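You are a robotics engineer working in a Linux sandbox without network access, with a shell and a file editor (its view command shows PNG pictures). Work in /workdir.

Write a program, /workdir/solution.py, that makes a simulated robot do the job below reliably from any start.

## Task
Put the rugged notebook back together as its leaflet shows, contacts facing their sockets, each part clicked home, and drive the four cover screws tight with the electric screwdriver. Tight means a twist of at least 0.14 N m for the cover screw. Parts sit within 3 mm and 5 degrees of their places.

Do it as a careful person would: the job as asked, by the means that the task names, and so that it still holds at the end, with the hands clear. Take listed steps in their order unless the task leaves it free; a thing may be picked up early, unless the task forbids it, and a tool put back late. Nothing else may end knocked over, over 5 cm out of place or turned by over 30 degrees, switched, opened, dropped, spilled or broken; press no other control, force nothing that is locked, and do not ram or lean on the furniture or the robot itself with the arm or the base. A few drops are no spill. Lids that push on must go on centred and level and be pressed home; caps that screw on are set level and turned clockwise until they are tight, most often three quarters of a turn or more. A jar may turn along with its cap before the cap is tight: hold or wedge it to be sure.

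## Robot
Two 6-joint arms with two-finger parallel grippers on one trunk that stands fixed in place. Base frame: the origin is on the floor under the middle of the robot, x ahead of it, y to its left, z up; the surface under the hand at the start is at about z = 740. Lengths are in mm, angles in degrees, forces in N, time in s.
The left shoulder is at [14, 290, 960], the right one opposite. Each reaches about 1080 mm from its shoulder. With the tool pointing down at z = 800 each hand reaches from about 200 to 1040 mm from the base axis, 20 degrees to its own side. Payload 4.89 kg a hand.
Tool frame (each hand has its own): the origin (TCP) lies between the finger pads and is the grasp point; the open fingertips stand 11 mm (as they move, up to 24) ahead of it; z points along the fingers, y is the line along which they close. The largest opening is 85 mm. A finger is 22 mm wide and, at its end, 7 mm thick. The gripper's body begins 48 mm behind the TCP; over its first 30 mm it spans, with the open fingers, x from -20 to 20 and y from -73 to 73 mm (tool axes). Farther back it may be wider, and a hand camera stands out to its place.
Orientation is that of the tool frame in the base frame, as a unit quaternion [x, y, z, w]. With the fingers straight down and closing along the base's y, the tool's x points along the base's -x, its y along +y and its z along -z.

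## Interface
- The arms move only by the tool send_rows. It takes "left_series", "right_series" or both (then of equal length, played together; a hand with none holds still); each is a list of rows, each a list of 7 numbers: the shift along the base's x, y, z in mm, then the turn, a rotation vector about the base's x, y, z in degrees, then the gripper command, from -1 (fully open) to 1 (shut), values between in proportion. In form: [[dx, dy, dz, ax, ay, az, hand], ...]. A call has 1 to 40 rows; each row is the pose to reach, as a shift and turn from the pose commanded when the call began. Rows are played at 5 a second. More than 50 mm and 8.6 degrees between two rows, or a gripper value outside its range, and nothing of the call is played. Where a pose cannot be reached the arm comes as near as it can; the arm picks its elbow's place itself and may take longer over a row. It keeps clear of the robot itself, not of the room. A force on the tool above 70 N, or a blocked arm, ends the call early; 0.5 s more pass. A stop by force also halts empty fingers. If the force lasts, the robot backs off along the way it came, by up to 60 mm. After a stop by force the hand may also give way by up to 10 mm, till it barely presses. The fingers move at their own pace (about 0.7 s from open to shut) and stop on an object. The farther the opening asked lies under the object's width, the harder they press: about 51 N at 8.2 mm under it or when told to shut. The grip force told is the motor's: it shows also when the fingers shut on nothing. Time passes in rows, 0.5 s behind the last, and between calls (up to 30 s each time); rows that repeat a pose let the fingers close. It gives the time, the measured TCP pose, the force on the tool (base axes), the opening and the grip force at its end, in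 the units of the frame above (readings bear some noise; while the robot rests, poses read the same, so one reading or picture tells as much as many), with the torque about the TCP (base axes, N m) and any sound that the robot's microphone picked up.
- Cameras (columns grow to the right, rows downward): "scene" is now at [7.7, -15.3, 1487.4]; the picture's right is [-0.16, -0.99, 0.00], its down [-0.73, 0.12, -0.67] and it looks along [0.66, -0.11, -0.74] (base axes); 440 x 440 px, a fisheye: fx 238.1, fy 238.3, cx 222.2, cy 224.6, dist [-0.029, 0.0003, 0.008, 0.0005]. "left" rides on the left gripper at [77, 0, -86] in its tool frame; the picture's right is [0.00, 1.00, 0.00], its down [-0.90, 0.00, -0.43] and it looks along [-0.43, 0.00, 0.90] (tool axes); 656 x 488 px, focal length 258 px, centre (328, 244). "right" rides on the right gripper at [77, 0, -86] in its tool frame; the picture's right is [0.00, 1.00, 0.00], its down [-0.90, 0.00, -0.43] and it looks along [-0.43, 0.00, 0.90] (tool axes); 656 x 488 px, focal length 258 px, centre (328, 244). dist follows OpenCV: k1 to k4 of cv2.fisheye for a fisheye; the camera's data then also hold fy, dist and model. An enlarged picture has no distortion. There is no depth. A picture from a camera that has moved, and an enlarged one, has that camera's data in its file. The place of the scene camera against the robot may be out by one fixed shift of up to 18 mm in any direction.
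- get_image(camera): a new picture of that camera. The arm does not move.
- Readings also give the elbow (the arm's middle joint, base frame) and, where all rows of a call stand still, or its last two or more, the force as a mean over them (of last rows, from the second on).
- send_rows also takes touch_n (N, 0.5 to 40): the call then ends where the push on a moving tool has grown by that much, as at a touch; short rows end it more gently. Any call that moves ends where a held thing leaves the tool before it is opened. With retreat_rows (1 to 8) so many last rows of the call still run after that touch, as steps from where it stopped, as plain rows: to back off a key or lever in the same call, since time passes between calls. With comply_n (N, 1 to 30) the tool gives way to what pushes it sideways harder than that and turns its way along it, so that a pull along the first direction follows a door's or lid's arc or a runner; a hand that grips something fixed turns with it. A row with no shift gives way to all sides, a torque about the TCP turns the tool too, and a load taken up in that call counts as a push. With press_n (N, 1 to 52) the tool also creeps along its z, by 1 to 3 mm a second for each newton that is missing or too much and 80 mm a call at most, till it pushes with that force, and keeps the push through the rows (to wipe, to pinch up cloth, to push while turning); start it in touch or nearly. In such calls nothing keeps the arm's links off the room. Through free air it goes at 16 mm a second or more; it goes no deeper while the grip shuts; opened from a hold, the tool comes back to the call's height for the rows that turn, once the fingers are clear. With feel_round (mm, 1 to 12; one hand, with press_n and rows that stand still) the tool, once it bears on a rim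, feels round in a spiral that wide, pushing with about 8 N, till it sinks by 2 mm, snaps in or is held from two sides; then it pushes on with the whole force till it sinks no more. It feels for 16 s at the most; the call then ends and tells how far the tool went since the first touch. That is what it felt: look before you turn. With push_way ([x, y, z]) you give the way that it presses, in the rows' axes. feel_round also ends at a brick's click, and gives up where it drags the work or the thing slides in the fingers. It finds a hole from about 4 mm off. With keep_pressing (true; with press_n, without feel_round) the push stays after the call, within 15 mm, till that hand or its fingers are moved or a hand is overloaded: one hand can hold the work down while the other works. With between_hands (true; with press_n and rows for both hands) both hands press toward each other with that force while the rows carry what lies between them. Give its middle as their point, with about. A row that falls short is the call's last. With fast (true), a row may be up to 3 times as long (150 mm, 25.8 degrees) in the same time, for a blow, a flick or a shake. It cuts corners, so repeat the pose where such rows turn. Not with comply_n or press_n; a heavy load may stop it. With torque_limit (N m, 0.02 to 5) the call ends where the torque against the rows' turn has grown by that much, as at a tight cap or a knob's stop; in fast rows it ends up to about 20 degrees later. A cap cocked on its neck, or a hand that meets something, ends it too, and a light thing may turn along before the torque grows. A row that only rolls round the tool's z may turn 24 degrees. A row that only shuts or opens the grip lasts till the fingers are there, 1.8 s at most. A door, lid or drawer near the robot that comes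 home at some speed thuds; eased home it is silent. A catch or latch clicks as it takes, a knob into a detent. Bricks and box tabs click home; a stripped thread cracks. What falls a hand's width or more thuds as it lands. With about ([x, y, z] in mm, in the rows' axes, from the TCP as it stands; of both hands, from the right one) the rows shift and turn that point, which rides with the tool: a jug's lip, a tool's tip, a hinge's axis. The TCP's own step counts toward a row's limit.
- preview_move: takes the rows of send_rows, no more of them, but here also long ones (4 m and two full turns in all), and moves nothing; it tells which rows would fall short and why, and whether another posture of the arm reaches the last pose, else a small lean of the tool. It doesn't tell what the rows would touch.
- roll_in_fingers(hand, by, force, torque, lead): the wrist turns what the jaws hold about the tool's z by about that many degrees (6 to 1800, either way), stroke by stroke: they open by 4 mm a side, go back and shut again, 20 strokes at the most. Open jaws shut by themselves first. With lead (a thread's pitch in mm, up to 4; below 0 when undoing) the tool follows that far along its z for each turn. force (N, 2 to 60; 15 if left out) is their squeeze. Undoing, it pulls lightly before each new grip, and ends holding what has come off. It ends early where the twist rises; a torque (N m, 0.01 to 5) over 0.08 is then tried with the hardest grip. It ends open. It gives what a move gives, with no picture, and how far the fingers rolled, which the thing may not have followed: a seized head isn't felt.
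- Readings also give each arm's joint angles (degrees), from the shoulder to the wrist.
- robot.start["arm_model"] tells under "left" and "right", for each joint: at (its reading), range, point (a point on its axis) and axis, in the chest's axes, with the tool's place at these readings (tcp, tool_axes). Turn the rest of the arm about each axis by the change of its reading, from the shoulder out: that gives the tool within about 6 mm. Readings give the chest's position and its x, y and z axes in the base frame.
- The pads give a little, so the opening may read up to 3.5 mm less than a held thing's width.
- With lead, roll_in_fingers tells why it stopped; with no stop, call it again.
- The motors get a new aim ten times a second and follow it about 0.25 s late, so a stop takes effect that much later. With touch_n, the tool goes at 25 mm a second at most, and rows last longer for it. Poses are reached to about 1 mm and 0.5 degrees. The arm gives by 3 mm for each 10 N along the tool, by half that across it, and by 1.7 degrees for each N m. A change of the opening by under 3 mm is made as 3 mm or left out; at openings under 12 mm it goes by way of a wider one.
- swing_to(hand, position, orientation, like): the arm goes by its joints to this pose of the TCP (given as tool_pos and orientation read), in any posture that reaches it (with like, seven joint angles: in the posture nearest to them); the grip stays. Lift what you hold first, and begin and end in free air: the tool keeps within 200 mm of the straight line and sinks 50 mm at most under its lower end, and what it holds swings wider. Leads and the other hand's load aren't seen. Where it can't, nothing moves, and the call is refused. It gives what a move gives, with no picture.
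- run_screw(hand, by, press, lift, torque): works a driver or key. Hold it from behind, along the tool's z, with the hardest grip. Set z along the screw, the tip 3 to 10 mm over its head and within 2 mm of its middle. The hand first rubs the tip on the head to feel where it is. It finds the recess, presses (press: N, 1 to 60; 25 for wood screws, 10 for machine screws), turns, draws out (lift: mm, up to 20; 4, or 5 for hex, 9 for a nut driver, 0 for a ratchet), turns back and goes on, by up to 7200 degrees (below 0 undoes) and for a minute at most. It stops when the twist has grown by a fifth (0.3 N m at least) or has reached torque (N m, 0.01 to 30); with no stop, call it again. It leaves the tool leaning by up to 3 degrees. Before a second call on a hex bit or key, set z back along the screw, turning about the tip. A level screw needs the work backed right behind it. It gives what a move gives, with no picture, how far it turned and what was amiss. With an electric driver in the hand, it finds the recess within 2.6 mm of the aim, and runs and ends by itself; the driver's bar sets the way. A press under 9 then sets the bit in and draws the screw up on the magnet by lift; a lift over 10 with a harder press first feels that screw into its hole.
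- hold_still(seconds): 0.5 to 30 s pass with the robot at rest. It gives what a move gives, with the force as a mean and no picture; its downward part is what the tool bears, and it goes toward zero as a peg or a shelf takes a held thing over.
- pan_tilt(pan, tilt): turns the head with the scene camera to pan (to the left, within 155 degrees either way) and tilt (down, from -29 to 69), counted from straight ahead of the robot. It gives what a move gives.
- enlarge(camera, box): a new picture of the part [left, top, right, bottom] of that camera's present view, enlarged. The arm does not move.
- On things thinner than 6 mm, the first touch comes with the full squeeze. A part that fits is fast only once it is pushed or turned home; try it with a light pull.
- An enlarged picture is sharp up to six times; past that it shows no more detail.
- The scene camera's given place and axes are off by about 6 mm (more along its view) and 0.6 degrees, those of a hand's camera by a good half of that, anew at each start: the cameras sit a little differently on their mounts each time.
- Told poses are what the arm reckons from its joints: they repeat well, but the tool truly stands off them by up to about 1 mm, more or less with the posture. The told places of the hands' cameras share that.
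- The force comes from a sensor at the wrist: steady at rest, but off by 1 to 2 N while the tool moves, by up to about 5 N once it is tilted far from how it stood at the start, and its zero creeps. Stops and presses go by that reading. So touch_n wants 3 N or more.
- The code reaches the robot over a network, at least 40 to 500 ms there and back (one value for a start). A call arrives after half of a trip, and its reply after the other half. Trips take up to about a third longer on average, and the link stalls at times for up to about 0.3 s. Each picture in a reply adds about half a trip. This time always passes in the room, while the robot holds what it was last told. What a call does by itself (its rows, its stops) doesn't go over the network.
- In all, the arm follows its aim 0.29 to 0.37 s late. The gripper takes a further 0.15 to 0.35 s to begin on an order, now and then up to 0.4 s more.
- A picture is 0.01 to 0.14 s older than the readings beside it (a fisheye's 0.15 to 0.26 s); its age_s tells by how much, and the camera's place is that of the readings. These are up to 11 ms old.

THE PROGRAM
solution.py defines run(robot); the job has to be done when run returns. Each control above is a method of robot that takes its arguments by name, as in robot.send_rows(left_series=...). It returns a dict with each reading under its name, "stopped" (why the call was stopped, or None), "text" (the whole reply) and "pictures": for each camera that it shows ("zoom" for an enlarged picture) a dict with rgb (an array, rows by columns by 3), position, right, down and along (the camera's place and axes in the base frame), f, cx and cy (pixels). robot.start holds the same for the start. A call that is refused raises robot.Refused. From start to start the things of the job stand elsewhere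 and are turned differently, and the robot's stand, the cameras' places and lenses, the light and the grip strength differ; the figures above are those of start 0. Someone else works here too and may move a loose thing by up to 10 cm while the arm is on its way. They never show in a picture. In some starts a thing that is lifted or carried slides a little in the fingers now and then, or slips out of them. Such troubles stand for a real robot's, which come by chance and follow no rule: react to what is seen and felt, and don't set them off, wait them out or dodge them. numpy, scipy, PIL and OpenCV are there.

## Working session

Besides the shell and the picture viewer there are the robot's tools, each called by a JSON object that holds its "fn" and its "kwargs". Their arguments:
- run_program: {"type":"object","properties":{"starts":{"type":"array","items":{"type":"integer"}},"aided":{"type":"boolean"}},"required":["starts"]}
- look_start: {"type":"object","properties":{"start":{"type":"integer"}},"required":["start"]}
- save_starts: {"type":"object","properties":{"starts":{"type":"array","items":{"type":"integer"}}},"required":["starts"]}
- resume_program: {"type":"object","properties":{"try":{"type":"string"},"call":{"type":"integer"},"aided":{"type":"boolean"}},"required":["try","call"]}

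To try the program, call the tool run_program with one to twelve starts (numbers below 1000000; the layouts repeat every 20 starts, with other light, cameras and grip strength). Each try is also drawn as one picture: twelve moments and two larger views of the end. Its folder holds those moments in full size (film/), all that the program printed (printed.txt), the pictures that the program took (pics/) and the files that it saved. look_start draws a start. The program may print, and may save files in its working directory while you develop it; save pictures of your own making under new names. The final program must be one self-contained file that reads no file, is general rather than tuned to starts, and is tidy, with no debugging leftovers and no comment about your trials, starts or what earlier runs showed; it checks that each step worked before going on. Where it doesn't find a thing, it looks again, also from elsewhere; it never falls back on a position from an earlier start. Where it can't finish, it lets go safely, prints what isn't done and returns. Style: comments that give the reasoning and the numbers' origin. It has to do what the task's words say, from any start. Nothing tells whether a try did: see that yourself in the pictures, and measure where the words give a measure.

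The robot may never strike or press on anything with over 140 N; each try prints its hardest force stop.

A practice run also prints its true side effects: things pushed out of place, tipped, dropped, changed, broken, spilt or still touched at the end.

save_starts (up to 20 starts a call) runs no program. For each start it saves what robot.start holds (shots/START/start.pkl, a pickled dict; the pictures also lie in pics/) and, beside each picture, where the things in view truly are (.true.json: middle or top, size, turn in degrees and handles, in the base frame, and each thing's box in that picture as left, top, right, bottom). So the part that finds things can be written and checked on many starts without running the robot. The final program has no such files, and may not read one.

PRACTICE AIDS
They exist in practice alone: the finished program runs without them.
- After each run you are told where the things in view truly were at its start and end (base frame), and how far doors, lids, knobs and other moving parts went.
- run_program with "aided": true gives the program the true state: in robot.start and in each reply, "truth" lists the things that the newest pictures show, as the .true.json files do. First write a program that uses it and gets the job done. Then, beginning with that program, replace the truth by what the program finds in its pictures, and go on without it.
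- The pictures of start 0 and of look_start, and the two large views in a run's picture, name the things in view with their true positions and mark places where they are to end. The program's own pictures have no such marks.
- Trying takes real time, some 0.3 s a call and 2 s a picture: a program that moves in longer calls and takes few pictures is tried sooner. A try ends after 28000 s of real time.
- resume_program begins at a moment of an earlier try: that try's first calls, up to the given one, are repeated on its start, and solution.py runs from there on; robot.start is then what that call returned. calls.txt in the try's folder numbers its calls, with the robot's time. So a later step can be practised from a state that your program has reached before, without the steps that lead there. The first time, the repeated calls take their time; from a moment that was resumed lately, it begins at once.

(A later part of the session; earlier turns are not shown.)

{"fn": "run_program", "kwargs": {"starts": [145,146,147,148,149,150,151,152,153,154]}}

```text
start 145: the program ran to its end; ended at 727 s after 291 calls; force stops 0; side effects: none; picture: runs/068_start145/film.png
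truly, at the start (base frame, mm): short memory module middle [799.0, 294.0, 756.0], turned -104.0 degrees; tabbed hard disk middle [806.0, 483.0, 749.0], turned -121.0 degrees; flat battery pack middle [525.0, 382.0, 748.0], turned -99.0 degrees; modular optical drive middle [653.0, 370.0, 771.0], turned -177.0 degrees; vented base cover middle [564.0, -231.0, 747.0], turned 177.0 degrees; foam block middle [653.0, 372.0, 749.0], turned -87.0 degrees; foam rib middle [799.0, 294.0, 747.0], turned -104.0 degrees; rugged notebook middle [640.0, 80.0, 765.0], turned -90.0 degrees; cooler fan middle [590.0, 605.0, 748.0], turned -90.0 degrees; heat sink middle [730.0, 605.0, 760.0], turned -90.0 degrees; electric cross screwdriver middle [836.0, 46.0, 899.0], turned -82.0 degrees; boot stick middle [520.0, 660.0, 767.0], turned -90.0 degrees; stick holder middle [520.0, 660.0, 747.0], turned -90.0 degrees; way bar (green end pushed in: it drives in; red: o middle [831.0, 46.0, 848.0], slid to 5.0 (shut -5.0, open 5.0)
truly, at the end (base frame, mm): short memory module middle [588.0, 72.0, 766.0], turned -90.0 degrees; tabbed hard disk middle [590.0, -16.0, 767.0], turned -90.0 degrees; flat battery pack middle [696.0, 14.0, 766.0], turned -90.0 degrees; modular optical drive middle [641.0, 188.0, 772.0], turned -180.0 degrees; vented base cover middle [640.0, 15.0, 784.0], turned -90.0 degrees; cover screw middle [542.0, -68.0, 776.0], turned -85.0 degrees; boot stick middle [520.0, 660.0, 767.0], turned -90.0 degrees; stick holder middle [520.0, 660.0, 747.0], turned -90.0 degrees; cooler fan middle [590.0, 605.0, 748.0], turned -90.0 degrees; thumb nut middle [600.0, 700.0, 755.0], turned -90.0 degrees; processor middle [530.0, 760.0, 755.0], turned -90.0 degrees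; processor rest middle [530.0, 760.0, 746.0], turned -90.0 degrees; thumb nut middle [600.0, 755.0, 755.0], turned -90.0 degrees; foam block middle [653.0, 372.0, 749.0], turned -87.0 degrees; heat sink middle [730.0, 605.0, 760.0], turned -90.0 degrees; long memory module middle [730.0, 696.0, 765.0], turned -90.0 degrees
truly, parts that move: way bar (green end pushed in: it drives in; red: o slides from -5 (shut) to 5 (open) mm: 5 at the start, 5 to 5 on the way, 5 at the end; electric cross screwdriver shaft turns from 0 (shut) to 360 (open) degrees: 0 at the start, -8732.1 to 0 on the way, -8732.1 at the end
The notebook is back together.

start 146: the program ran to its end; ended at 722 s after 282 calls; force stops 0; side effects: none; picture: runs/068_start146/film.png
truly, at the start (base frame, mm): short memory module middle [820.0, 262.0, 756.0], turned -106.0 degrees; tabbed hard disk middle [794.0, 425.0, 749.0], turned 123.0 degrees; flat battery pack middle [536.0, 352.0, 748.0], turned -97.0 degrees; modular optical drive middle [655.0, 332.0, 771.0], turned 180.0 degrees; vented base cover middle [616.0, -271.0, 747.0], turned -179.0 degrees; cover screw middle [807.0, -201.0, 752.0], turned -84.0 degrees; cover screw middle [810.0, -231.0, 752.0], turned -84.0 degrees; cover screw middle [813.0, -260.0, 752.0], turned -84.0 degrees; cover screw middle [816.0, -290.0, 752.0], turned -84.0 degrees; electric cross screwdriver middle [838.0, -81.0, 899.0], turned -117.0 degrees; foam rib middle [820.0, 262.0, 747.0], turned -106.0 degrees; way bar (green end pushed in: it drives in; red: o middle [834.0, -79.0, 848.0], slid to 5.0 (shut -5.0, open 5.0); rugged notebook middle [640.0, 30.0, 765.0], turned -90.0 degrees; blue screw stand middle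 [811.0, -245.0, 745.0], turned -84.0 degrees; electric cross screwdriver shaft middle [839.0, -82.0, 795.0], turned to 0.0 degrees (shut 0.0, open 360.0); leaflet middle [993.0, 244.0, 873.0], turned -92.0 degrees
truly, at the end (base frame, mm): short memory module middle [588.0, 22.0, 766.0], turned -90.0 degrees; tabbed hard disk middle [590.0, -66.0, 767.0], turned -90.0 degrees; flat battery pack middle [696.0, -36.0, 766.0], turned -90.0 degrees; modular optical drive middle [641.0, 137.0, 772.0], turned -180.0 degrees; vented base cover middle [640.0, -35.0, 784.0], turned -90.0 degrees; cover screw middle [542.0, -118.0, 776.0], turned -101.0 degrees; cover screw middle [738.0, -118.0, 776.0], turned -100.0 degrees; cover screw middle [738.0, 48.0, 776.0], turned -95.0 degrees; cover screw middle [542.0, 48.0, 776.0], turned -99.0 degrees; boot stick middle [520.0, 610.0, 767.0], turned -90.0 degrees; stick holder middle [520.0, 610.0, 747.0], turned -90.0 degrees; cooler fan middle [590.0, 555.0, 748.0], turned -90.0 degrees; processor middle [530.0, 710.0, 755.0], turned -90.0 degrees; thumb nut middle [600.0, 650.0, 755.0], turned -90.0 degrees; processor rest middle [530.0, 710.0, 746.0], turned -90.0 degrees; thumb nut middle [600.0, 705.0, 755.0], turned -90.0 degrees
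truly, parts that move: way bar (green end pushed in: it drives in; red: o slides from -5 (shut) to 5 (open) mm: 5 at the start, 5 to 5 on the way, 5 at the end; electric cross screwdriver shaft turns from 0 (shut) to 360 (open) degrees: 0 at the start, -8928.8 to 0 on the way, -8928.8 at the end
The notebook is back together.

start 147: the program ran to its end; ended at 759 s after 319 calls; force stops 0; side effects: none; picture: runs/068_start147/film.png
truly, at the start (base frame, mm): short memory module middle [673.0, 323.0, 756.0], turned -70.0 degrees; tabbed hard disk middle [642.0, 462.0, 749.0], turned -97.0 degrees; flat battery pack middle [381.0, 441.0, 748.0], turned 89.0 degrees; modular optical drive middle [498.0, 405.0, 771.0], turned -173.0 degrees; vented base cover middle [442.0, -250.0, 747.0], turned -12.0 degrees; cover screw middle [670.0, -97.0, 752.0], turned -105.0 degrees; cover screw middle [662.0, -126.0, 752.0], turned -105.0 degrees; cover screw middle [654.0, -155.0, 752.0], turned -105.0 degrees; cover screw middle [647.0, -184.0, 752.0], turned -105.0 degrees; electric cross screwdriver middle [674.0, 103.0, 899.0], turned -90.0 degrees; way bar (green end pushed in: it drives in; red: o middle [670.0, 103.0, 848.0], slid to 5.0 (shut -5.0, open 5.0); blue screw stand middle [658.0, -140.0, 745.0], turned -105.0 degrees; rugged notebook middle [490.0, 80.0, 765.0], turned -90.0 degrees; electric cross screwdriver shaft middle [675.0, 103.0, 795.0], turned to 0.0 degrees (shut 0.0, open 360.0); foam rib middle [673.0, 323.0, 747.0], turned -70.0 degrees; tool block middle [676.0, 103.0, 775.0], turned -90.0 degrees
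truly, at the end (base frame, mm): short memory module middle [438.0, 72.0, 766.0], turned -90.0 degrees; tabbed hard disk middle [440.0, -16.0, 767.0], turned -90.0 degrees; flat battery pack middle [546.0, 14.0, 766.0], turned -90.0 degrees; modular optical drive middle [491.0, 188.0, 772.0], turned -180.0 degrees; vented base cover middle [490.0, 15.0, 784.0], turned -90.0 degrees; cover screw middle [392.0, -68.0, 776.0], turned -123.0 degrees; cover screw middle [588.0, -68.0, 776.0], turned -120.0 degrees; cover screw middle [588.0, 98.0, 776.0], turned -106.0 degrees; cover screw middle [392.0, 98.0, 776.0], turned -104.0 degrees; boot stick middle [370.0, 660.0, 767.0], turned -90.0 degrees; cooler fan middle [440.0, 605.0, 748.0], turned -90.0 degrees; stick holder middle [370.0, 660.0, 747.0], turned -90.0 degrees; heat sink middle [580.0, 605.0, 760.0], turned -90.0 degrees; foam block middle [498.0, 408.0, 749.0], turned -83.0 degrees; long memory module middle [580.0, 696.0, 765.0], turned -90.0 degrees; thumb nut middle [450.0, 755.0, 755.0], turned -90.0 degrees
truly, parts that move: way bar (green end pushed in: it drives in; red: o slides from -5 (shut) to 5 (open) mm: 5 at the start, 5 to 5 on the way, 5 at the end; electric cross screwdriver shaft turns from 0 (shut) to 360 (open) degrees: 0 at the start, -8770.6 to 0 on the way, -8770.6 at the end
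Trouble in fitting the battery: the fingers came down on something beside the battery.
Trouble in fitting the base cover: the base cover slipped in the fingers.
The notebook is back together.

start 148: the program ran to its end; ended at 590 s after 294 calls; force stops 0; side effects: none; picture: runs/068_start148/film.png
truly, at the start (base frame, mm): short memory module middle [775.0, 78.0, 756.0], turned -89.0 degrees; tabbed hard disk middle [761.0, 282.0, 749.0], turned -17.0 degrees; flat battery pack middle [465.0, 313.0, 748.0], turned 88.0 degrees; modular optical drive middle [601.0, 215.0, 771.0], turned -168.0 degrees; vented base cover middle [571.0, -367.0, 747.0], turned -97.0 degrees; cover screw middle [793.0, -311.0, 752.0], turned -106.0 degrees; cover screw middle [785.0, -340.0, 752.0], turned -106.0 degrees; cover screw middle [776.0, -369.0, 752.0], turned -106.0 degrees; rugged notebook middle [590.0, -70.0, 765.0], turned -90.0 degrees; foam rib middle [775.0, 78.0, 747.0], turned -89.0 degrees; electric cross screwdriver middle [782.0, -180.0, 899.0], turned -78.0 degrees; way bar (green end pushed in: it drives in; red: o middle [778.0, -181.0, 848.0], slid to 5.0 (shut -5.0, open 5.0); blue screw stand middle [781.0, -354.0, 745.0], turned -106.0 degrees; electric cross screwdriver shaft middle [783.0, -180.0, 795.0], turned to 0.0 degrees (shut 0.0, open 360.0); leaflet middle [957.0, 148.0, 873.0], turned -92.0 degrees; tool block middle [783.0, -180.0, 775.0], turned -78.0 degrees
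truly, at the end (base frame, mm): short memory module middle [538.0, -78.0, 766.0], turned -90.0 degrees; tabbed hard disk middle [540.0, -166.0, 767.0], turned -90.0 degrees; flat battery pack middle [646.0, -136.0, 766.0], turned -90.0 degrees; modular optical drive middle [591.0, 37.0, 772.0], turned -180.0 degrees; vented base cover middle [590.0, -135.0, 784.0], turned -90.0 degrees; cover screw middle [492.0, -218.0, 776.0], turned -106.0 degrees; cover screw middle [688.0, -218.0, 776.0], turned -106.0 degrees; cover screw middle [688.0, -52.0, 776.0], turned -106.0 degrees; processor middle [480.0, 610.0, 755.0], turned -90.0 degrees; stick holder middle [470.0, 510.0, 747.0], turned -90.0 degrees; processor rest middle [480.0, 610.0, 746.0], turned -90.0 degrees; cooler fan middle [540.0, 455.0, 748.0], turned -90.0 degrees; long memory module middle [680.0, 572.0, 765.0], turned -90.0 degrees; long memory module middle [680.0, 546.0, 765.0], turned -90.0 degrees; long memory module middle [680.0, 598.0, 765.0], turned -90.0 degrees; long memory module middle [680.0, 624.0, 765.0], turned -90.0 degrees
truly, parts that move: way bar (green end pushed in: it drives in; red: o slides from -5 (shut) to 5 (open) mm: 5 at the start, 5 to 5 on the way, 5 at the end; electric cross screwdriver shaft turns from 0 (shut) to 360 (open) degrees: 0 at the start, -8663.9 to 0 on the way, -8663.9 at the end
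The notebook is back together.

start 149: the program ran to its end; ended at 699 s after 330 calls; force stops 1, the hardest at 70 N; side effects: none; picture: runs/068_start149/film.png
truly, at the start (base frame, mm): short memory module middle [638.0, 265.0, 756.0], turned -84.0 degrees; tabbed hard disk middle [655.0, 392.0, 749.0], turned 158.0 degrees; flat battery pack middle [355.0, 248.0, 748.0], turned 77.0 degrees; modular optical drive middle [507.0, 297.0, 771.0], turned 179.0 degrees; vented base cover middle [461.0, -319.0, 747.0], turned -80.0 degrees; cover screw middle [656.0, -262.0, 752.0], turned -72.0 degrees; cover screw middle [665.0, -291.0, 752.0], turned -72.0 degrees; cover screw middle [674.0, -320.0, 752.0], turned -72.0 degrees; cover screw middle [683.0, -348.0, 752.0], turned -72.0 degrees; electric cross screwdriver middle [681.0, -140.0, 899.0], turned -60.0 degrees; way bar (green end pushed in: it drives in; red: o middle [677.0, -142.0, 848.0], slid to 5.0 (shut -5.0, open 5.0); blue screw stand middle [670.0, -305.0, 745.0], turned -72.0 degrees; electric cross screwdriver shaft middle [681.0, -139.0, 795.0], turned to 0.0 degrees (shut 0.0, open 360.0); foam rib middle [638.0, 265.0, 747.0], turned -84.0 degrees; rugged notebook middle [490.0, -20.0, 765.0], turned -90.0 degrees; tool block middle [682.0, -139.0, 775.0], turned -60.0 degrees
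truly, at the end (base frame, mm): short memory module middle [438.0, -28.0, 766.0], turned -90.0 degrees; tabbed hard disk middle [440.0, -116.0, 767.0], turned -90.0 degrees; flat battery pack middle [546.0, -86.0, 766.0], turned -90.0 degrees; modular optical drive middle [491.0, 87.0, 772.0], turned 180.0 degrees; vented base cover middle [490.0, -85.0, 784.0], turned -90.0 degrees; cover screw middle [392.0, -168.0, 776.0], turned -147.0 degrees; cover screw middle [588.0, -168.0, 776.0], turned -85.0 degrees; cover screw middle [588.0, -2.0, 776.0], turned -86.0 degrees; cover screw middle [392.0, -2.0, 776.0], turned -69.0 degrees; boot stick middle [370.0, 560.0, 767.0], turned -90.0 degrees; thumb nut middle [450.0, 600.0, 755.0], turned -90.0 degrees; cooler fan middle [440.0, 505.0, 748.0], turned -90.0 degrees; stick holder middle [370.0, 560.0, 747.0], turned -90.0 degrees; processor middle [380.0, 660.0, 755.0], turned -90.0 degrees; long memory module middle [580.0, 596.0, 765.0], turned -90.0 degrees; processor rest middle [380.0, 660.0, 746.0], turned -90.0 degrees
truly, parts that move: way bar (green end pushed in: it drives in; red: o slides from -5 (shut) to 5 (open) mm: 5 at the start, 5 to 5 on the way, 5 at the end; electric cross screwdriver shaft turns from 0 (shut) to 360 (open) degrees: 0 at the start, -8884.6 to 0 on the way, -8884.6 at the end
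Trouble in fitting the base cover: the base cover no longer lies where it was seen.
Trouble in setting screw 4 in its hole: the screw does not stand in its hole.
The notebook is back together.

start 150: the program ran to its end; ended at 582 s after 294 calls; force stops 0; side effects: none; picture: runs/068_start150/film.png
truly, at the start (base frame, mm): short memory module middle [742.0, 193.0, 756.0], turned -58.0 degrees; tabbed hard disk middle [714.0, 447.0, 749.0], turned -176.0 degrees; flat battery pack middle [419.0, 370.0, 748.0], turned -93.0 degrees; modular optical drive middle [552.0, 319.0, 771.0], turned 165.0 degrees; vented base cover middle [520.0, -297.0, 747.0], turned -88.0 degrees; cover screw middle [707.0, -128.0, 752.0], turned -96.0 degrees; cover screw middle [704.0, -158.0, 752.0], turned -96.0 degrees; cover screw middle [701.0, -188.0, 752.0], turned -96.0 degrees; cover screw middle [698.0, -218.0, 752.0], turned -96.0 degrees; electric cross screwdriver middle [740.0, -23.0, 899.0], turned -82.0 degrees; blue screw stand middle [702.0, -173.0, 745.0], turned -96.0 degrees; way bar (green end pushed in: it drives in; red: o middle [735.0, -24.0, 848.0], slid to 5.0 (shut -5.0, open 5.0); rugged notebook middle [540.0, 30.0, 765.0], turned -90.0 degrees; electric cross screwdriver shaft middle [741.0, -23.0, 795.0], turned to 0.0 degrees (shut 0.0, open 360.0); tool block middle [741.0, -23.0, 775.0], turned -82.0 degrees; foam rib middle [742.0, 193.0, 747.0], turned -58.0 degrees
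truly, at the end (base frame, mm): short memory module middle [488.0, 22.0, 766.0], turned -90.0 degrees; tabbed hard disk middle [490.0, -66.0, 767.0], turned -90.0 degrees; flat battery pack middle [596.0, -36.0, 766.0], turned -90.0 degrees; modular optical drive middle [541.0, 137.0, 772.0], turned 180.0 degrees; vented base cover middle [540.0, -35.0, 784.0], turned -90.0 degrees; cover screw middle [442.0, 48.0, 776.0], turned 169.0 degrees; cover screw middle [441.0, -118.0, 776.0], turned -98.0 degrees; cover screw middle [637.0, -118.0, 776.0], turned -113.0 degrees; cover screw middle [638.0, 48.0, 776.0], turned -97.0 degrees; boot stick middle [420.0, 610.0, 767.0], turned -90.0 degrees; stick holder middle [420.0, 610.0, 747.0], turned -90.0 degrees; cooler fan middle [490.0, 555.0, 748.0], turned -90.0 degrees; thumb nut middle [500.0, 650.0, 755.0], turned -90.0 degrees; processor middle [430.0, 710.0, 755.0], turned -90.0 degrees; thumb nut middle [500.0, 705.0, 755.0], turned -90.0 degrees; processor rest middle [430.0, 710.0, 746.0], turned -90.0 degrees
truly, parts that move: way bar (green end pushed in: it drives in; red: o slides from -5 (shut) to 5 (open) mm: 5 at the start, 5 to 5 on the way, 5 at the end; electric cross screwdriver shaft turns from 0 (shut) to 360 (open) degrees: 0 at the start, -8745.1 to 0 on the way, -8745.1 at the end
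Trouble in fitting the hard disk: the hard disk no longer lies where it was seen.
The notebook is back together.

start 151: the program ran to its end; ended at 623 s after 287 calls; force stops 1, the hardest at 89 N; side effects: none; picture: runs/068_start151/film.png
truly, at the start (base frame, mm): short memory module middle [716.0, 63.0, 756.0], turned -93.0 degrees; tabbed hard disk middle [682.0, 297.0, 749.0], turned -85.0 degrees; flat battery pack middle [430.0, 268.0, 748.0], turned -82.0 degrees; modular optical drive middle [555.0, 272.0, 771.0], turned -175.0 degrees; vented base cover middle [518.0, -396.0, 747.0], turned -92.0 degrees; cover screw middle [695.0, -209.0, 752.0], turned -75.0 degrees; cover screw middle [702.0, -238.0, 752.0], turned -75.0 degrees; cover screw middle [710.0, -267.0, 752.0], turned -75.0 degrees; cover screw middle [718.0, -296.0, 752.0], turned -75.0 degrees; electric cross screwdriver middle [734.0, -78.0, 899.0], turned -87.0 degrees; way bar (green end pushed in: it drives in; red: o middle [729.0, -78.0, 848.0], slid to 5.0 (shut -5.0, open 5.0); foam rib middle [716.0, 63.0, 747.0], turned -93.0 degrees; electric cross screwdriver shaft middle [735.0, -78.0, 795.0], turned to 0.0 degrees (shut 0.0, open 360.0); rugged notebook middle [540.0, -70.0, 765.0], turned -90.0 degrees; tool block middle [735.0, -78.0, 775.0], turned -87.0 degrees; leaflet middle [902.0, 27.0, 873.0], turned -93.0 degrees
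truly, at the end (base frame, mm): short memory module middle [487.0, -78.0, 766.0], turned -90.0 degrees; tabbed hard disk middle [489.0, -166.0, 767.0], turned -90.0 degrees; flat battery pack middle [595.0, -136.0, 766.0], turned -90.0 degrees; modular optical drive middle [541.0, 38.0, 772.0], turned 180.0 degrees; vented base cover middle [539.0, -135.0, 784.0], turned -90.0 degrees; cover screw middle [637.0, -53.0, 776.0], turned -93.0 degrees; cover screw middle [637.0, -219.0, 776.0], turned -74.0 degrees; cover screw middle [441.0, -218.0, 776.0], turned -92.0 degrees; cover screw middle [441.0, -52.0, 776.0], turned -90.0 degrees; boot stick middle [420.0, 510.0, 767.0], turned -90.0 degrees; processor middle [430.0, 610.0, 755.0], turned -90.0 degrees; stick holder middle [420.0, 510.0, 747.0], turned -90.0 degrees; processor rest middle [430.0, 610.0, 746.0], turned -90.0 degrees; cooler fan middle [490.0, 455.0, 748.0], turned -90.0 degrees; long memory module middle [630.0, 572.0, 765.0], turned -90.0 degrees; long memory module middle [630.0, 546.0, 765.0], turned -90.0 degrees
truly, parts that move: way bar (green end pushed in: it drives in; red: o slides from -5 (shut) to 5 (open) mm: 5 at the start, 5 to 5 on the way, 5 at the end; electric cross screwdriver shaft turns from 0 (shut) to 360 (open) degrees: 0 at the start, -8919 to 0 on the way, -8919 at the end
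The notebook is back together.

start 152: the program ran to its end; ended at 585 s after 290 calls; force stops 0; side effects: none; picture: runs/068_start152/film.png
truly, at the start (base frame, mm): short memory module middle [832.0, 208.0, 756.0], turned -97.0 degrees; tabbed hard disk middle [845.0, 306.0, 749.0], turned -92.0 degrees; flat battery pack middle [587.0, 380.0, 748.0], turned -93.0 degrees; modular optical drive middle [704.0, 271.0, 771.0], turned -176.0 degrees; vented base cover middle [655.0, -326.0, 747.0], turned -82.0 degrees; cover screw middle [938.0, -290.0, 752.0], turned -95.0 degrees; foam rib middle [832.0, 208.0, 747.0], turned -97.0 degrees; electric cross screwdriver middle [909.0, -97.0, 899.0], turned -97.0 degrees; rugged notebook middle [690.0, -20.0, 765.0], turned -90.0 degrees; cooler fan middle [640.0, 505.0, 748.0], turned -90.0 degrees; heat sink middle [780.0, 505.0, 760.0], turned -90.0 degrees; blue screw stand middle [941.0, -245.0, 745.0], turned -95.0 degrees; electric cross screwdriver shaft middle [909.0, -97.0, 795.0], turned to 0.0 degrees (shut 0.0, open 360.0); boot stick middle [570.0, 560.0, 767.0], turned -90.0 degrees; yellow power lead middle [790.0, -605.0, 743.0]; tool block middle [910.0, -97.0, 775.0], turned -97.0 degrees
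truly, at the end (base frame, mm): short memory module middle [638.0, -28.0, 766.0], turned -90.0 degrees; tabbed hard disk middle [640.0, -116.0, 767.0], turned -90.0 degrees; flat battery pack middle [746.0, -86.0, 766.0], turned -90.0 degrees; modular optical drive middle [691.0, 88.0, 772.0], turned 180.0 degrees; vented base cover middle [690.0, -85.0, 784.0], turned -90.0 degrees; cover screw middle [592.0, -168.0, 776.0], turned 170.0 degrees; cover screw middle [592.0, -2.0, 776.0], turned -96.0 degrees; boot stick middle [570.0, 560.0, 767.0], turned -90.0 degrees; stick holder middle [570.0, 560.0, 747.0], turned -90.0 degrees; processor middle [580.0, 660.0, 755.0], turned -90.0 degrees; processor rest middle [580.0, 660.0, 746.0], turned -90.0 degrees; thumb nut middle [650.0, 600.0, 755.0], turned -90.0 degrees; cooler fan middle [640.0, 505.0, 748.0], turned -90.0 degrees; thumb nut middle [650.0, 655.0, 755.0], turned -90.0 degrees
truly, parts that move: electric cross screwdriver shaft turns from 0 (shut) to 360 (open) degrees: 0 at the start, -8747.5 to 0 on the way, -8747.5 at the end; way bar (green end pushed in: it drives in; red: o slides from -5 (shut) to 5 (open) mm: 5 at the start, 5 to 5 on the way, 5 at the end
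The notebook is back together.

start 153: the program ran to its end; ended at 632 s after 294 calls; force stops 0; side effects: none; picture: runs/068_start153/film.png
truly, at the start (base frame, mm): short memory module middle [792.0, 99.0, 756.0], turned -70.0 degrees; tabbed hard disk middle [784.0, 276.0, 749.0], turned 74.0 degrees; flat battery pack middle [478.0, 222.0, 748.0], turned -79.0 degrees; modular optical drive middle [618.0, 229.0, 771.0], turned -180.0 degrees; vented base cover middle [542.0, -389.0, 747.0], turned -86.0 degrees; cover screw middle [747.0, -327.0, 752.0], turned -87.0 degrees; cover screw middle [749.0, -357.0, 752.0], turned -87.0 degrees; cover screw middle [750.0, -387.0, 752.0], turned -87.0 degrees; blue screw stand middle [749.0, -372.0, 745.0], turned -87.0 degrees; rugged notebook middle [590.0, -70.0, 765.0], turned -90.0 degrees; foam rib middle [792.0, 99.0, 747.0], turned -70.0 degrees; yellow power lead middle [690.0, -655.0, 743.0]; yellow power plug middle [795.0, -595.0, 745.0], turned -90.0 degrees; electric cross screwdriver middle [799.0, -165.0, 899.0], turned -72.0 degrees; way bar (green end pushed in: it drives in; red: o middle [794.0, -167.0, 848.0], slid to 5.0 (shut -5.0, open 5.0); leaflet middle [959.0, 149.0, 873.0], turned -91.0 degrees
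truly, at the end (base frame, mm): short memory module middle [538.0, -78.0, 766.0], turned -90.0 degrees; tabbed hard disk middle [540.0, -166.0, 767.0], turned -90.0 degrees; flat battery pack middle [646.0, -136.0, 766.0], turned -90.0 degrees; modular optical drive middle [591.0, 37.0, 772.0], turned 180.0 degrees; vented base cover middle [590.0, -135.0, 784.0], turned -90.0 degrees; cover screw middle [492.0, -218.0, 776.0], turned -105.0 degrees; cover screw middle [688.0, -218.0, 776.0], turned -103.0 degrees; cover screw middle [688.0, -52.0, 776.0], turned -86.0 degrees; boot stick middle [470.0, 510.0, 767.0], turned -90.0 degrees; processor middle [480.0, 610.0, 755.0], turned -90.0 degrees; stick holder middle [470.0, 510.0, 747.0], turned -90.0 degrees; processor rest middle [480.0, 610.0, 746.0], turned -90.0 degrees; thumb nut middle [550.0, 550.0, 755.0], turned -90.0 degrees; cooler fan middle [540.0, 455.0, 748.0], turned -90.0 degrees; long memory module middle [680.0, 572.0, 765.0], turned -90.0 degrees; long memory module middle [680.0, 546.0, 765.0], turned -90.0 degrees
truly, parts that move: way bar (green end pushed in: it drives in; red: o slides from -5 (shut) to 5 (open) mm: 5 at the start, 5 to 5 on the way, 5 at the end; electric cross screwdriver shaft turns from 0 (shut) to 360 (open) degrees: 0 at the start, -8841.7 to 0 on the way, -8841.7 at the end
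Trouble in fitting the base cover: the base cover no longer lies where it was seen.
The notebook is back together.

start 154: the program ran to its end; ended at 696 s after 307 calls; force stops 1, the hardest at 70 N; side effects: none; picture: runs/068_start154/film.png
truly, at the start (base frame, mm): short memory module middle [770.0, 257.0, 756.0], turned -69.0 degrees; tabbed hard disk middle [780.0, 415.0, 749.0], turned 148.0 degrees; flat battery pack middle [488.0, 333.0, 748.0], turned 85.0 degrees; modular optical drive middle [605.0, 382.0, 771.0], turned 180.0 degrees; vented base cover middle [556.0, -225.0, 747.0], turned -93.0 degrees; cover screw middle [798.0, -201.0, 752.0], turned -59.0 degrees; rugged notebook middle [590.0, 80.0, 765.0], turned -90.0 degrees; electric cross screwdriver middle [773.0, -14.0, 899.0], turned -83.0 degrees; way bar (green end pushed in: it drives in; red: o middle [769.0, -15.0, 848.0], slid to 5.0 (shut -5.0, open 5.0); foam rib middle [770.0, 257.0, 747.0], turned -69.0 degrees; blue screw stand middle [791.0, -188.0, 745.0], turned -59.0 degrees; electric cross screwdriver shaft middle [774.0, -14.0, 795.0], turned to 0.0 degrees (shut 0.0, open 360.0); tool block middle [774.0, -14.0, 775.0], turned -83.0 degrees; yellow power lead middle [690.0, -505.0, 743.0]
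truly, at the end (base frame, mm): short memory module middle [538.0, 72.0, 766.0], turned -90.0 degrees; tabbed hard disk middle [539.0, -16.0, 767.0], turned -90.0 degrees; flat battery pack middle [645.0, 14.0, 766.0], turned -90.0 degrees; modular optical drive middle [591.0, 187.0, 772.0], turned 180.0 degrees; vented base cover middle [589.0, 15.0, 784.0], turned -90.0 degrees; cover screw middle [687.0, -69.0, 776.0], turned -59.0 degrees; boot stick middle [470.0, 660.0, 767.0], turned -90.0 degrees; stick holder middle [470.0, 660.0, 747.0], turned -90.0 degrees; cooler fan middle [540.0, 605.0, 748.0], turned -90.0 degrees; thumb nut middle [550.0, 700.0, 755.0], turned -90.0 degrees; processor middle [480.0, 760.0, 755.0], turned -90.0 degrees; processor rest middle [480.0, 760.0, 746.0], turned -90.0 degrees; thumb nut middle [550.0, 755.0, 755.0], turned -90.0 degrees; heat sink middle [680.0, 605.0, 760.0], turned -90.0 degrees; foam block middle [605.0, 385.0, 749.0], turned -90.0 degrees; long memory module middle [680.0, 696.0, 765.0], turned -90.0 degrees
truly, parts that move: way bar (green end pushed in: it drives in; red: o slides from -5 (shut) to 5 (open) mm: 5 at the start, 5 to 5 on the way, 5 at the end; electric cross screwdriver shaft turns from 0 (shut) to 360 (open) degrees: 0 at the start, -8798.8 to 0 on the way, -8798.8 at the end
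Trouble in fitting the hard disk: the fingers did not close on the hard disk.
The notebook is back together.
```

```bash
cd /workdir && cmp solution.py dev/solution_059.py && echo same && wc -l solution.py && python3 -m py_compile solution.py && echo compiles && cat dev/x/endcheck.py && grep -n -i -E "open\(|pickle|truth|imwrite|\.save\(|trial|start [0-9]" solution.py | head -20
```

```text
same
1523 solution.py
compiles
def run(robot):
    seen = {}
    for l, t in ((150, 150), (200, 150), (250, 150), (150, 200), (200, 200), (250, 200)):
        for th in robot.enlarge(camera="scene", box=[l, t, l + 80, t + 80]).get("truth") or []:
            if th["name"] in ("cover screw", "electric cross screwdriver", "flat battery pack", "tool block"):
                seen[th["name"], tuple(round(c) for c in th["centre"])] = th.get("tilt")
    print("CHECK", [(n.split()[-1], c, t) for (n, c), t in sorted(seen.items())])
1297:    def move_into_the_open(self, point):
1314:            return self.move_into_the_open(point)
1327:            return self.move_into_the_open(point)
1343:            return self.move_into_the_open(screw[:3, 3])
```

```bash
cd /workdir && ls; ls -d */068_start* 068_start* 2>/dev/null; for d in $(find . -maxdepth 2 -type d -name '068_start*'); do echo $d; tail -n 2 $d/calls.txt; done
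```

```text
__pycache__
dev
pics
runs
shots
solution.py
start0
runs/068_start145
runs/068_start146
runs/068_start147
runs/068_start148
runs/068_start149
runs/068_start150
runs/068_start151
runs/068_start152
runs/068_start153
runs/068_start154
./runs/068_start145
290 722.5 s send_rows
291 726.9 s send_rows
./runs/068_start147
318 755.5 s send_rows
319 759.0 s send_rows
./runs/068_start153
293 628.3 s send_rows
294 631.7 s send_rows
./runs/068_start151
286 618.9 s send_rows
287 622.4 s send_rows
./runs/068_start152
289 581.4 s send_rows
290 585.2 s send_rows
./runs/068_start148
293 587.1 s send_rows
294 590.3 s send_rows
./runs/068_start149
329 695.7 s send_rows
330 699.1 s send_rows
./runs/068_start146
281 717.7 s send_rows
282 721.9 s send_rows
./runs/068_start154
306 691.5 s send_rows
307 695.5 s send_rows
./runs/068_start150
293 578.6 s send_rows
294 582.2 s send_rows
```

```bash
cd /workdir && cp dev/x/endcheck.py solution.py && wc -l solution.py
```

```text
7 solution.py
```

{"fn": "resume_program", "kwargs": {"try": "068_start145", "call": 291, "aided": true}}

```text
start 145: the program ran to its end; ended at 731 s after 6 calls; force stops 0; side effects: none; picture: runs/069_start145/film.png
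truly, at the start (base frame, mm): short memory module middle [799.0, 294.0, 756.0], turned -104.0 degrees; tabbed hard disk middle [806.0, 483.0, 749.0], turned -121.0 degrees; flat battery pack middle [525.0, 382.0, 748.0], turned -99.0 degrees; modular optical drive middle [653.0, 370.0, 771.0], turned -177.0 degrees; vented base cover middle [564.0, -231.0, 747.0], turned 177.0 degrees; foam block middle [653.0, 372.0, 749.0], turned -87.0 degrees; foam rib middle [799.0, 294.0, 747.0], turned -104.0 degrees; rugged notebook middle [640.0, 80.0, 765.0], turned -90.0 degrees; cooler fan middle [590.0, 605.0, 748.0], turned -90.0 degrees; heat sink middle [730.0, 605.0, 760.0], turned -90.0 degrees; electric cross screwdriver middle [836.0, 46.0, 899.0], turned -82.0 degrees; boot stick middle [520.0, 660.0, 767.0], turned -90.0 degrees; stick holder middle [520.0, 660.0, 747.0], turned -90.0 degrees; way bar (green end pushed in: it drives in; red: o middle [831.0, 46.0, 848.0], slid to 5.0 (shut -5.0, open 5.0)
truly, at the end (base frame, mm): short memory module middle [588.0, 72.0, 766.0], turned -90.0 degrees; tabbed hard disk middle [590.0, -16.0, 767.0], turned -90.0 degrees; flat battery pack middle [696.0, 14.0, 766.0], turned -90.0 degrees; modular optical drive middle [641.0, 188.0, 772.0], turned -180.0 degrees; vented base cover middle [640.0, 15.0, 784.0], turned -90.0 degrees; cover screw middle [542.0, -68.0, 776.0], turned -85.0 degrees; boot stick middle [520.0, 660.0, 767.0], turned -90.0 degrees; stick holder middle [520.0, 660.0, 747.0], turned -90.0 degrees; cooler fan middle [590.0, 605.0, 748.0], turned -90.0 degrees; thumb nut middle [600.0, 700.0, 755.0], turned -90.0 degrees; processor middle [530.0, 760.0, 755.0], turned -90.0 degrees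; processor rest middle [530.0, 760.0, 746.0], turned -90.0 degrees; thumb nut middle [600.0, 755.0, 755.0], turned -90.0 degrees; foam block middle [653.0, 372.0, 749.0], turned -87.0 degrees; heat sink middle [730.0, 605.0, 760.0], turned -90.0 degrees; long memory module middle [730.0, 696.0, 765.0], turned -90.0 degrees
truly, parts that move: way bar (green end pushed in: it drives in; red: o slides from -5 (shut) to 5 (open) mm: 5 at the start, 5 to 5 on the way, 5 at the end; electric cross screwdriver shaft turns from 0 (shut) to 360 (open) degrees: 0 at the start, -8732.1 to 0 on the way, -8732.1 at the end
CHECK [('screw', (542, -68, 776), 0), ('screw', (542, 98, 776), 0), ('screw', (738, -68, 776), 0), ('screw', (738, 98, 776), 0), ('pack', (696, 14, 766), 0)]
```

{"fn": "resume_program", "kwargs": {"try": "068_start148", "call": 294, "aided": true}}

```text
start 148: the program ran to its end; ended at 591 s after 6 calls; force stops 0; side effects: none; picture: runs/070_start148/film.png
truly, at the start (base frame, mm): short memory module middle [775.0, 78.0, 756.0], turned -89.0 degrees; tabbed hard disk middle [761.0, 282.0, 749.0], turned -17.0 degrees; flat battery pack middle [465.0, 313.0, 748.0], turned 88.0 degrees; modular optical drive middle [601.0, 215.0, 771.0], turned -168.0 degrees; vented base cover middle [571.0, -367.0, 747.0], turned -97.0 degrees; cover screw middle [793.0, -311.0, 752.0], turned -106.0 degrees; cover screw middle [785.0, -340.0, 752.0], turned -106.0 degrees; cover screw middle [776.0, -369.0, 752.0], turned -106.0 degrees; rugged notebook middle [590.0, -70.0, 765.0], turned -90.0 degrees; foam rib middle [775.0, 78.0, 747.0], turned -89.0 degrees; electric cross screwdriver middle [782.0, -180.0, 899.0],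 turned -78.0 degrees; way bar (green end pushed in: it drives in; red: o middle [778.0, -181.0, 848.0], slid to 5.0 (shut -5.0, open 5.0); blue screw stand middle [781.0, -354.0, 745.0], turned -106.0 degrees; electric cross screwdriver shaft middle [783.0, -180.0, 795.0], turned to 0.0 degrees (shut 0.0, open 360.0); leaflet middle [957.0, 148.0, 873.0], turned -92.0 degrees; tool block middle [783.0, -180.0, 775.0], turned -78.0 degrees
truly, at the end (base frame, mm): short memory module middle [538.0, -78.0, 766.0], turned -90.0 degrees; tabbed hard disk middle [540.0, -166.0, 767.0], turned -90.0 degrees; flat battery pack middle [646.0, -136.0, 766.0], turned -90.0 degrees; modular optical drive middle [591.0, 37.0, 772.0], turned -180.0 degrees; vented base cover middle [590.0, -135.0, 784.0], turned -90.0 degrees; cover screw middle [492.0, -218.0, 776.0], turned -106.0 degrees; cover screw middle [688.0, -218.0, 776.0], turned -106.0 degrees; cover screw middle [688.0, -52.0, 776.0], turned -106.0 degrees; processor middle [480.0, 610.0, 755.0], turned -90.0 degrees; stick holder middle [470.0, 510.0, 747.0], turned -90.0 degrees; processor rest middle [480.0, 610.0, 746.0], turned -90.0 degrees; cooler fan middle [540.0, 455.0, 748.0], turned -90.0 degrees; long memory module middle [680.0, 572.0, 765.0], turned -90.0 degrees; long memory module middle [680.0, 546.0, 765.0], turned -90.0 degrees; long memory module middle [680.0, 598.0, 765.0], turned -90.0 degrees; long memory module middle [680.0, 624.0, 765.0], turned -90.0 degrees
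truly, parts that move: way bar (green end pushed in: it drives in; red: o slides from -5 (shut) to 5 (open) mm: 5 at the start, 5 to 5 on the way, 5 at the end; electric cross screwdriver shaft turns from 0 (shut) to 360 (open) degrees: 0 at the start, -8663.9 to 0 on the way, -8663.9 at the end
CHECK [('screw', (492, -218, 776), 0), ('screw', (492, -52, 776), 0), ('screw', (688, -218, 776), 0), ('screw', (688, -52, 776), 0), ('pack', (646, -136, 766), 0)]
```

{"fn": "resume_program", "kwargs": {"try": "068_start152", "call": 290, "aided": true}}

```text
start 152: the program ran to its end; ended at 586 s after 6 calls; force stops 0; side effects: none; picture: runs/071_start152/film.png
truly, at the start (base frame, mm): short memory module middle [832.0, 208.0, 756.0], turned -97.0 degrees; tabbed hard disk middle [845.0, 306.0, 749.0], turned -92.0 degrees; flat battery pack middle [587.0, 380.0, 748.0], turned -93.0 degrees; modular optical drive middle [704.0, 271.0, 771.0], turned -176.0 degrees; vented base cover middle [655.0, -326.0, 747.0], turned -82.0 degrees; cover screw middle [938.0, -290.0, 752.0], turned -95.0 degrees; foam rib middle [832.0, 208.0, 747.0], turned -97.0 degrees; electric cross screwdriver middle [909.0, -97.0, 899.0], turned -97.0 degrees; rugged notebook middle [690.0, -20.0, 765.0], turned -90.0 degrees; cooler fan middle [640.0, 505.0, 748.0], turned -90.0 degrees; heat sink middle [780.0, 505.0, 760.0], turned -90.0 degrees; blue screw stand middle [941.0, -245.0, 745.0], turned -95.0 degrees; electric cross screwdriver shaft middle [909.0, -97.0, 795.0], turned to 0.0 degrees (shut 0.0, open 360.0); boot stick middle [570.0, 560.0, 767.0], turned -90.0 degrees; yellow power lead middle [790.0, -605.0, 743.0]; tool block middle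 [910.0, -97.0, 775.0], turned -97.0 degrees
truly, at the end (base frame, mm): short memory module middle [638.0, -28.0, 766.0], turned -90.0 degrees; tabbed hard disk middle [640.0, -116.0, 767.0], turned -90.0 degrees; flat battery pack middle [746.0, -86.0, 766.0], turned -90.0 degrees; modular optical drive middle [691.0, 88.0, 772.0], turned 180.0 degrees; vented base cover middle [690.0, -85.0, 784.0], turned -90.0 degrees; cover screw middle [592.0, -168.0, 776.0], turned 170.0 degrees; cover screw middle [592.0, -2.0, 776.0], turned -96.0 degrees; boot stick middle [570.0, 560.0, 767.0], turned -90.0 degrees; stick holder middle [570.0, 560.0, 747.0], turned -90.0 degrees; processor middle [580.0, 660.0, 755.0], turned -90.0 degrees; processor rest middle [580.0, 660.0, 746.0], turned -90.0 degrees; thumb nut middle [650.0, 600.0, 755.0], turned -90.0 degrees; cooler fan middle [640.0, 505.0, 748.0], turned -90.0 degrees; thumb nut middle [650.0, 655.0, 755.0], turned -90.0 degrees
truly, parts that move: electric cross screwdriver shaft turns from 0 (shut) to 360 (open) degrees: 0 at the start, -8747.5 to 0 on the way, -8747.5 at the end
CHECK [('screw', (592, -168, 776), 0), ('screw', (592, -2, 776), 0), ('screw', (788, -168, 776), 0), ('screw', (788, -2, 776), 0), ('pack', (746, -86, 766), 0)]
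```

{"fn": "resume_program", "kwargs": {"try": "068_start153", "call": 294, "aided": true}}

```text
start 153: the program ran to its end; ended at 634 s after 6 calls; force stops 0; side effects: none; picture: runs/072_start153/film.png
truly, at the start (base frame, mm): short memory module middle [792.0, 99.0, 756.0], turned -70.0 degrees; tabbed hard disk middle [784.0, 276.0, 749.0], turned 74.0 degrees; flat battery pack middle [478.0, 222.0, 748.0], turned -79.0 degrees; modular optical drive middle [618.0, 229.0, 771.0], turned -180.0 degrees; vented base cover middle [542.0, -389.0, 747.0], turned -86.0 degrees; cover screw middle [747.0, -327.0, 752.0], turned -87.0 degrees; cover screw middle [749.0, -357.0, 752.0], turned -87.0 degrees; cover screw middle [750.0, -387.0, 752.0], turned -87.0 degrees; blue screw stand middle [749.0, -372.0, 745.0], turned -87.0 degrees; rugged notebook middle [590.0, -70.0, 765.0], turned -90.0 degrees; foam rib middle [792.0, 99.0, 747.0], turned -70.0 degrees; yellow power lead middle [690.0, -655.0, 743.0]; yellow power plug middle [795.0, -595.0, 745.0], turned -90.0 degrees; electric cross screwdriver middle [799.0, -165.0, 899.0], turned -72.0 degrees; way bar (green end pushed in: it drives in; red: o middle [794.0, -167.0, 848.0], slid to 5.0 (shut -5.0, open 5.0); leaflet middle [959.0, 149.0, 873.0], turned -91.0 degrees
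truly, at the end (base frame, mm): short memory module middle [538.0, -78.0, 766.0], turned -90.0 degrees; tabbed hard disk middle [540.0, -166.0, 767.0], turned -90.0 degrees; flat battery pack middle [646.0, -136.0, 766.0], turned -90.0 degrees; modular optical drive middle [591.0, 37.0, 772.0], turned 180.0 degrees; vented base cover middle [590.0, -135.0, 784.0], turned -90.0 degrees; cover screw middle [492.0, -218.0, 776.0], turned -105.0 degrees; cover screw middle [688.0, -218.0, 776.0], turned -103.0 degrees; cover screw middle [688.0, -52.0, 776.0], turned -86.0 degrees; boot stick middle [470.0, 510.0, 767.0], turned -90.0 degrees; processor middle [480.0, 610.0, 755.0], turned -90.0 degrees; stick holder middle [470.0, 510.0, 747.0], turned -90.0 degrees; processor rest middle [480.0, 610.0, 746.0], turned -90.0 degrees; thumb nut middle [550.0, 550.0, 755.0], turned -90.0 degrees; cooler fan middle [540.0, 455.0, 748.0], turned -90.0 degrees; long memory module middle [680.0, 572.0, 765.0], turned -90.0 degrees; long memory module middle [680.0, 546.0, 765.0], turned -90.0 degrees
truly, parts that move: way bar (green end pushed in: it drives in; red: o slides from -5 (shut) to 5 (open) mm: 5 at the start, 5 to 5 on the way, 5 at the end; electric cross screwdriver shaft turns from 0 (shut) to 360 (open) degrees: 0 at the start, -8841.7 to 0 on the way, -8841.7 at the end
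CHECK [('screw', (492, -218, 776), 0), ('screw', (492, -52, 776), 0), ('screw', (688, -218, 776), 0), ('screw', (688, -52, 776), 0), ('pack', (646, -136, 766), 0)]
```

{"fn": "resume_program", "kwargs": {"try": "068_start154", "call": 307, "aided": true}}

```text
start 154: the program ran to its end; ended at 699 s after 6 calls; force stops 1, the hardest at 70 N; side effects: none; picture: runs/073_start154/film.png
truly, at the start (base frame, mm): short memory module middle [770.0, 257.0, 756.0], turned -69.0 degrees; tabbed hard disk middle [780.0, 415.0, 749.0], turned 148.0 degrees; flat battery pack middle [488.0, 333.0, 748.0], turned 85.0 degrees; modular optical drive middle [605.0, 382.0, 771.0], turned 180.0 degrees; vented base cover middle [556.0, -225.0, 747.0], turned -93.0 degrees; cover screw middle [798.0, -201.0, 752.0], turned -59.0 degrees; rugged notebook middle [590.0, 80.0, 765.0], turned -90.0 degrees; electric cross screwdriver middle [773.0, -14.0, 899.0], turned -83.0 degrees; way bar (green end pushed in: it drives in; red: o middle [769.0, -15.0, 848.0], slid to 5.0 (shut -5.0, open 5.0); foam rib middle [770.0, 257.0, 747.0], turned -69.0 degrees; blue screw stand middle [791.0, -188.0, 745.0], turned -59.0 degrees; electric cross screwdriver shaft middle [774.0, -14.0, 795.0], turned to 0.0 degrees (shut 0.0, open 360.0); tool block middle [774.0, -14.0, 775.0], turned -83.0 degrees; yellow power lead middle [690.0, -505.0, 743.0]
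truly, at the end (base frame, mm): short memory module middle [538.0, 72.0, 766.0], turned -90.0 degrees; tabbed hard disk middle [539.0, -16.0, 767.0], turned -90.0 degrees; flat battery pack middle [645.0, 14.0, 766.0], turned -90.0 degrees; modular optical drive middle [591.0, 187.0, 772.0], turned 180.0 degrees; vented base cover middle [589.0, 15.0, 784.0], turned -90.0 degrees; cover screw middle [687.0, -69.0, 776.0], turned -59.0 degrees; boot stick middle [470.0, 660.0, 767.0], turned -90.0 degrees; stick holder middle [470.0, 660.0, 747.0], turned -90.0 degrees; cooler fan middle [540.0, 605.0, 748.0], turned -90.0 degrees; thumb nut middle [550.0, 700.0, 755.0], turned -90.0 degrees; processor middle [480.0, 760.0, 755.0], turned -90.0 degrees; processor rest middle [480.0, 760.0, 746.0], turned -90.0 degrees; thumb nut middle [550.0, 755.0, 755.0], turned -90.0 degrees; heat sink middle [680.0, 605.0, 760.0], turned -90.0 degrees; foam block middle [605.0, 385.0, 749.0], turned -90.0 degrees; long memory module middle [680.0, 696.0, 765.0], turned -90.0 degrees
truly, parts that move: way bar (green end pushed in: it drives in; red: o slides from -5 (shut) to 5 (open) mm: 5 at the start, 5 to 5 on the way, 5 at the end; electric cross screwdriver shaft turns from 0 (shut) to 360 (open) degrees: 0 at the start, -8798.8 to 0 on the way, -8798.8 at the end
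CHECK [('screw', (491, -68, 776), 0), ('screw', (492, 98, 776), 0), ('screw', (687, -69, 776), 0), ('screw', (688, 97, 776), 0), ('pack', (645, 14, 766), 0)]
```

```bash
cd /workdir && cp dev/solution_059.py solution.py && cmp solution.py dev/solution_059.py && echo restored && wc -l solution.py && python3 -m py_compile solution.py && echo compiles && grep -n "^def run" solution.py && grep -n -E "^(import|from) " solution.py; grep -c -i "truth" solution.py
```

```text
restored
1523 solution.py
compiles
1519:def run(robot):
8:import itertools
10:import cv2
11:import numpy as np
12:from scipy.optimize import least_squares
13:from scipy.spatial.transform import Rotation
0
```

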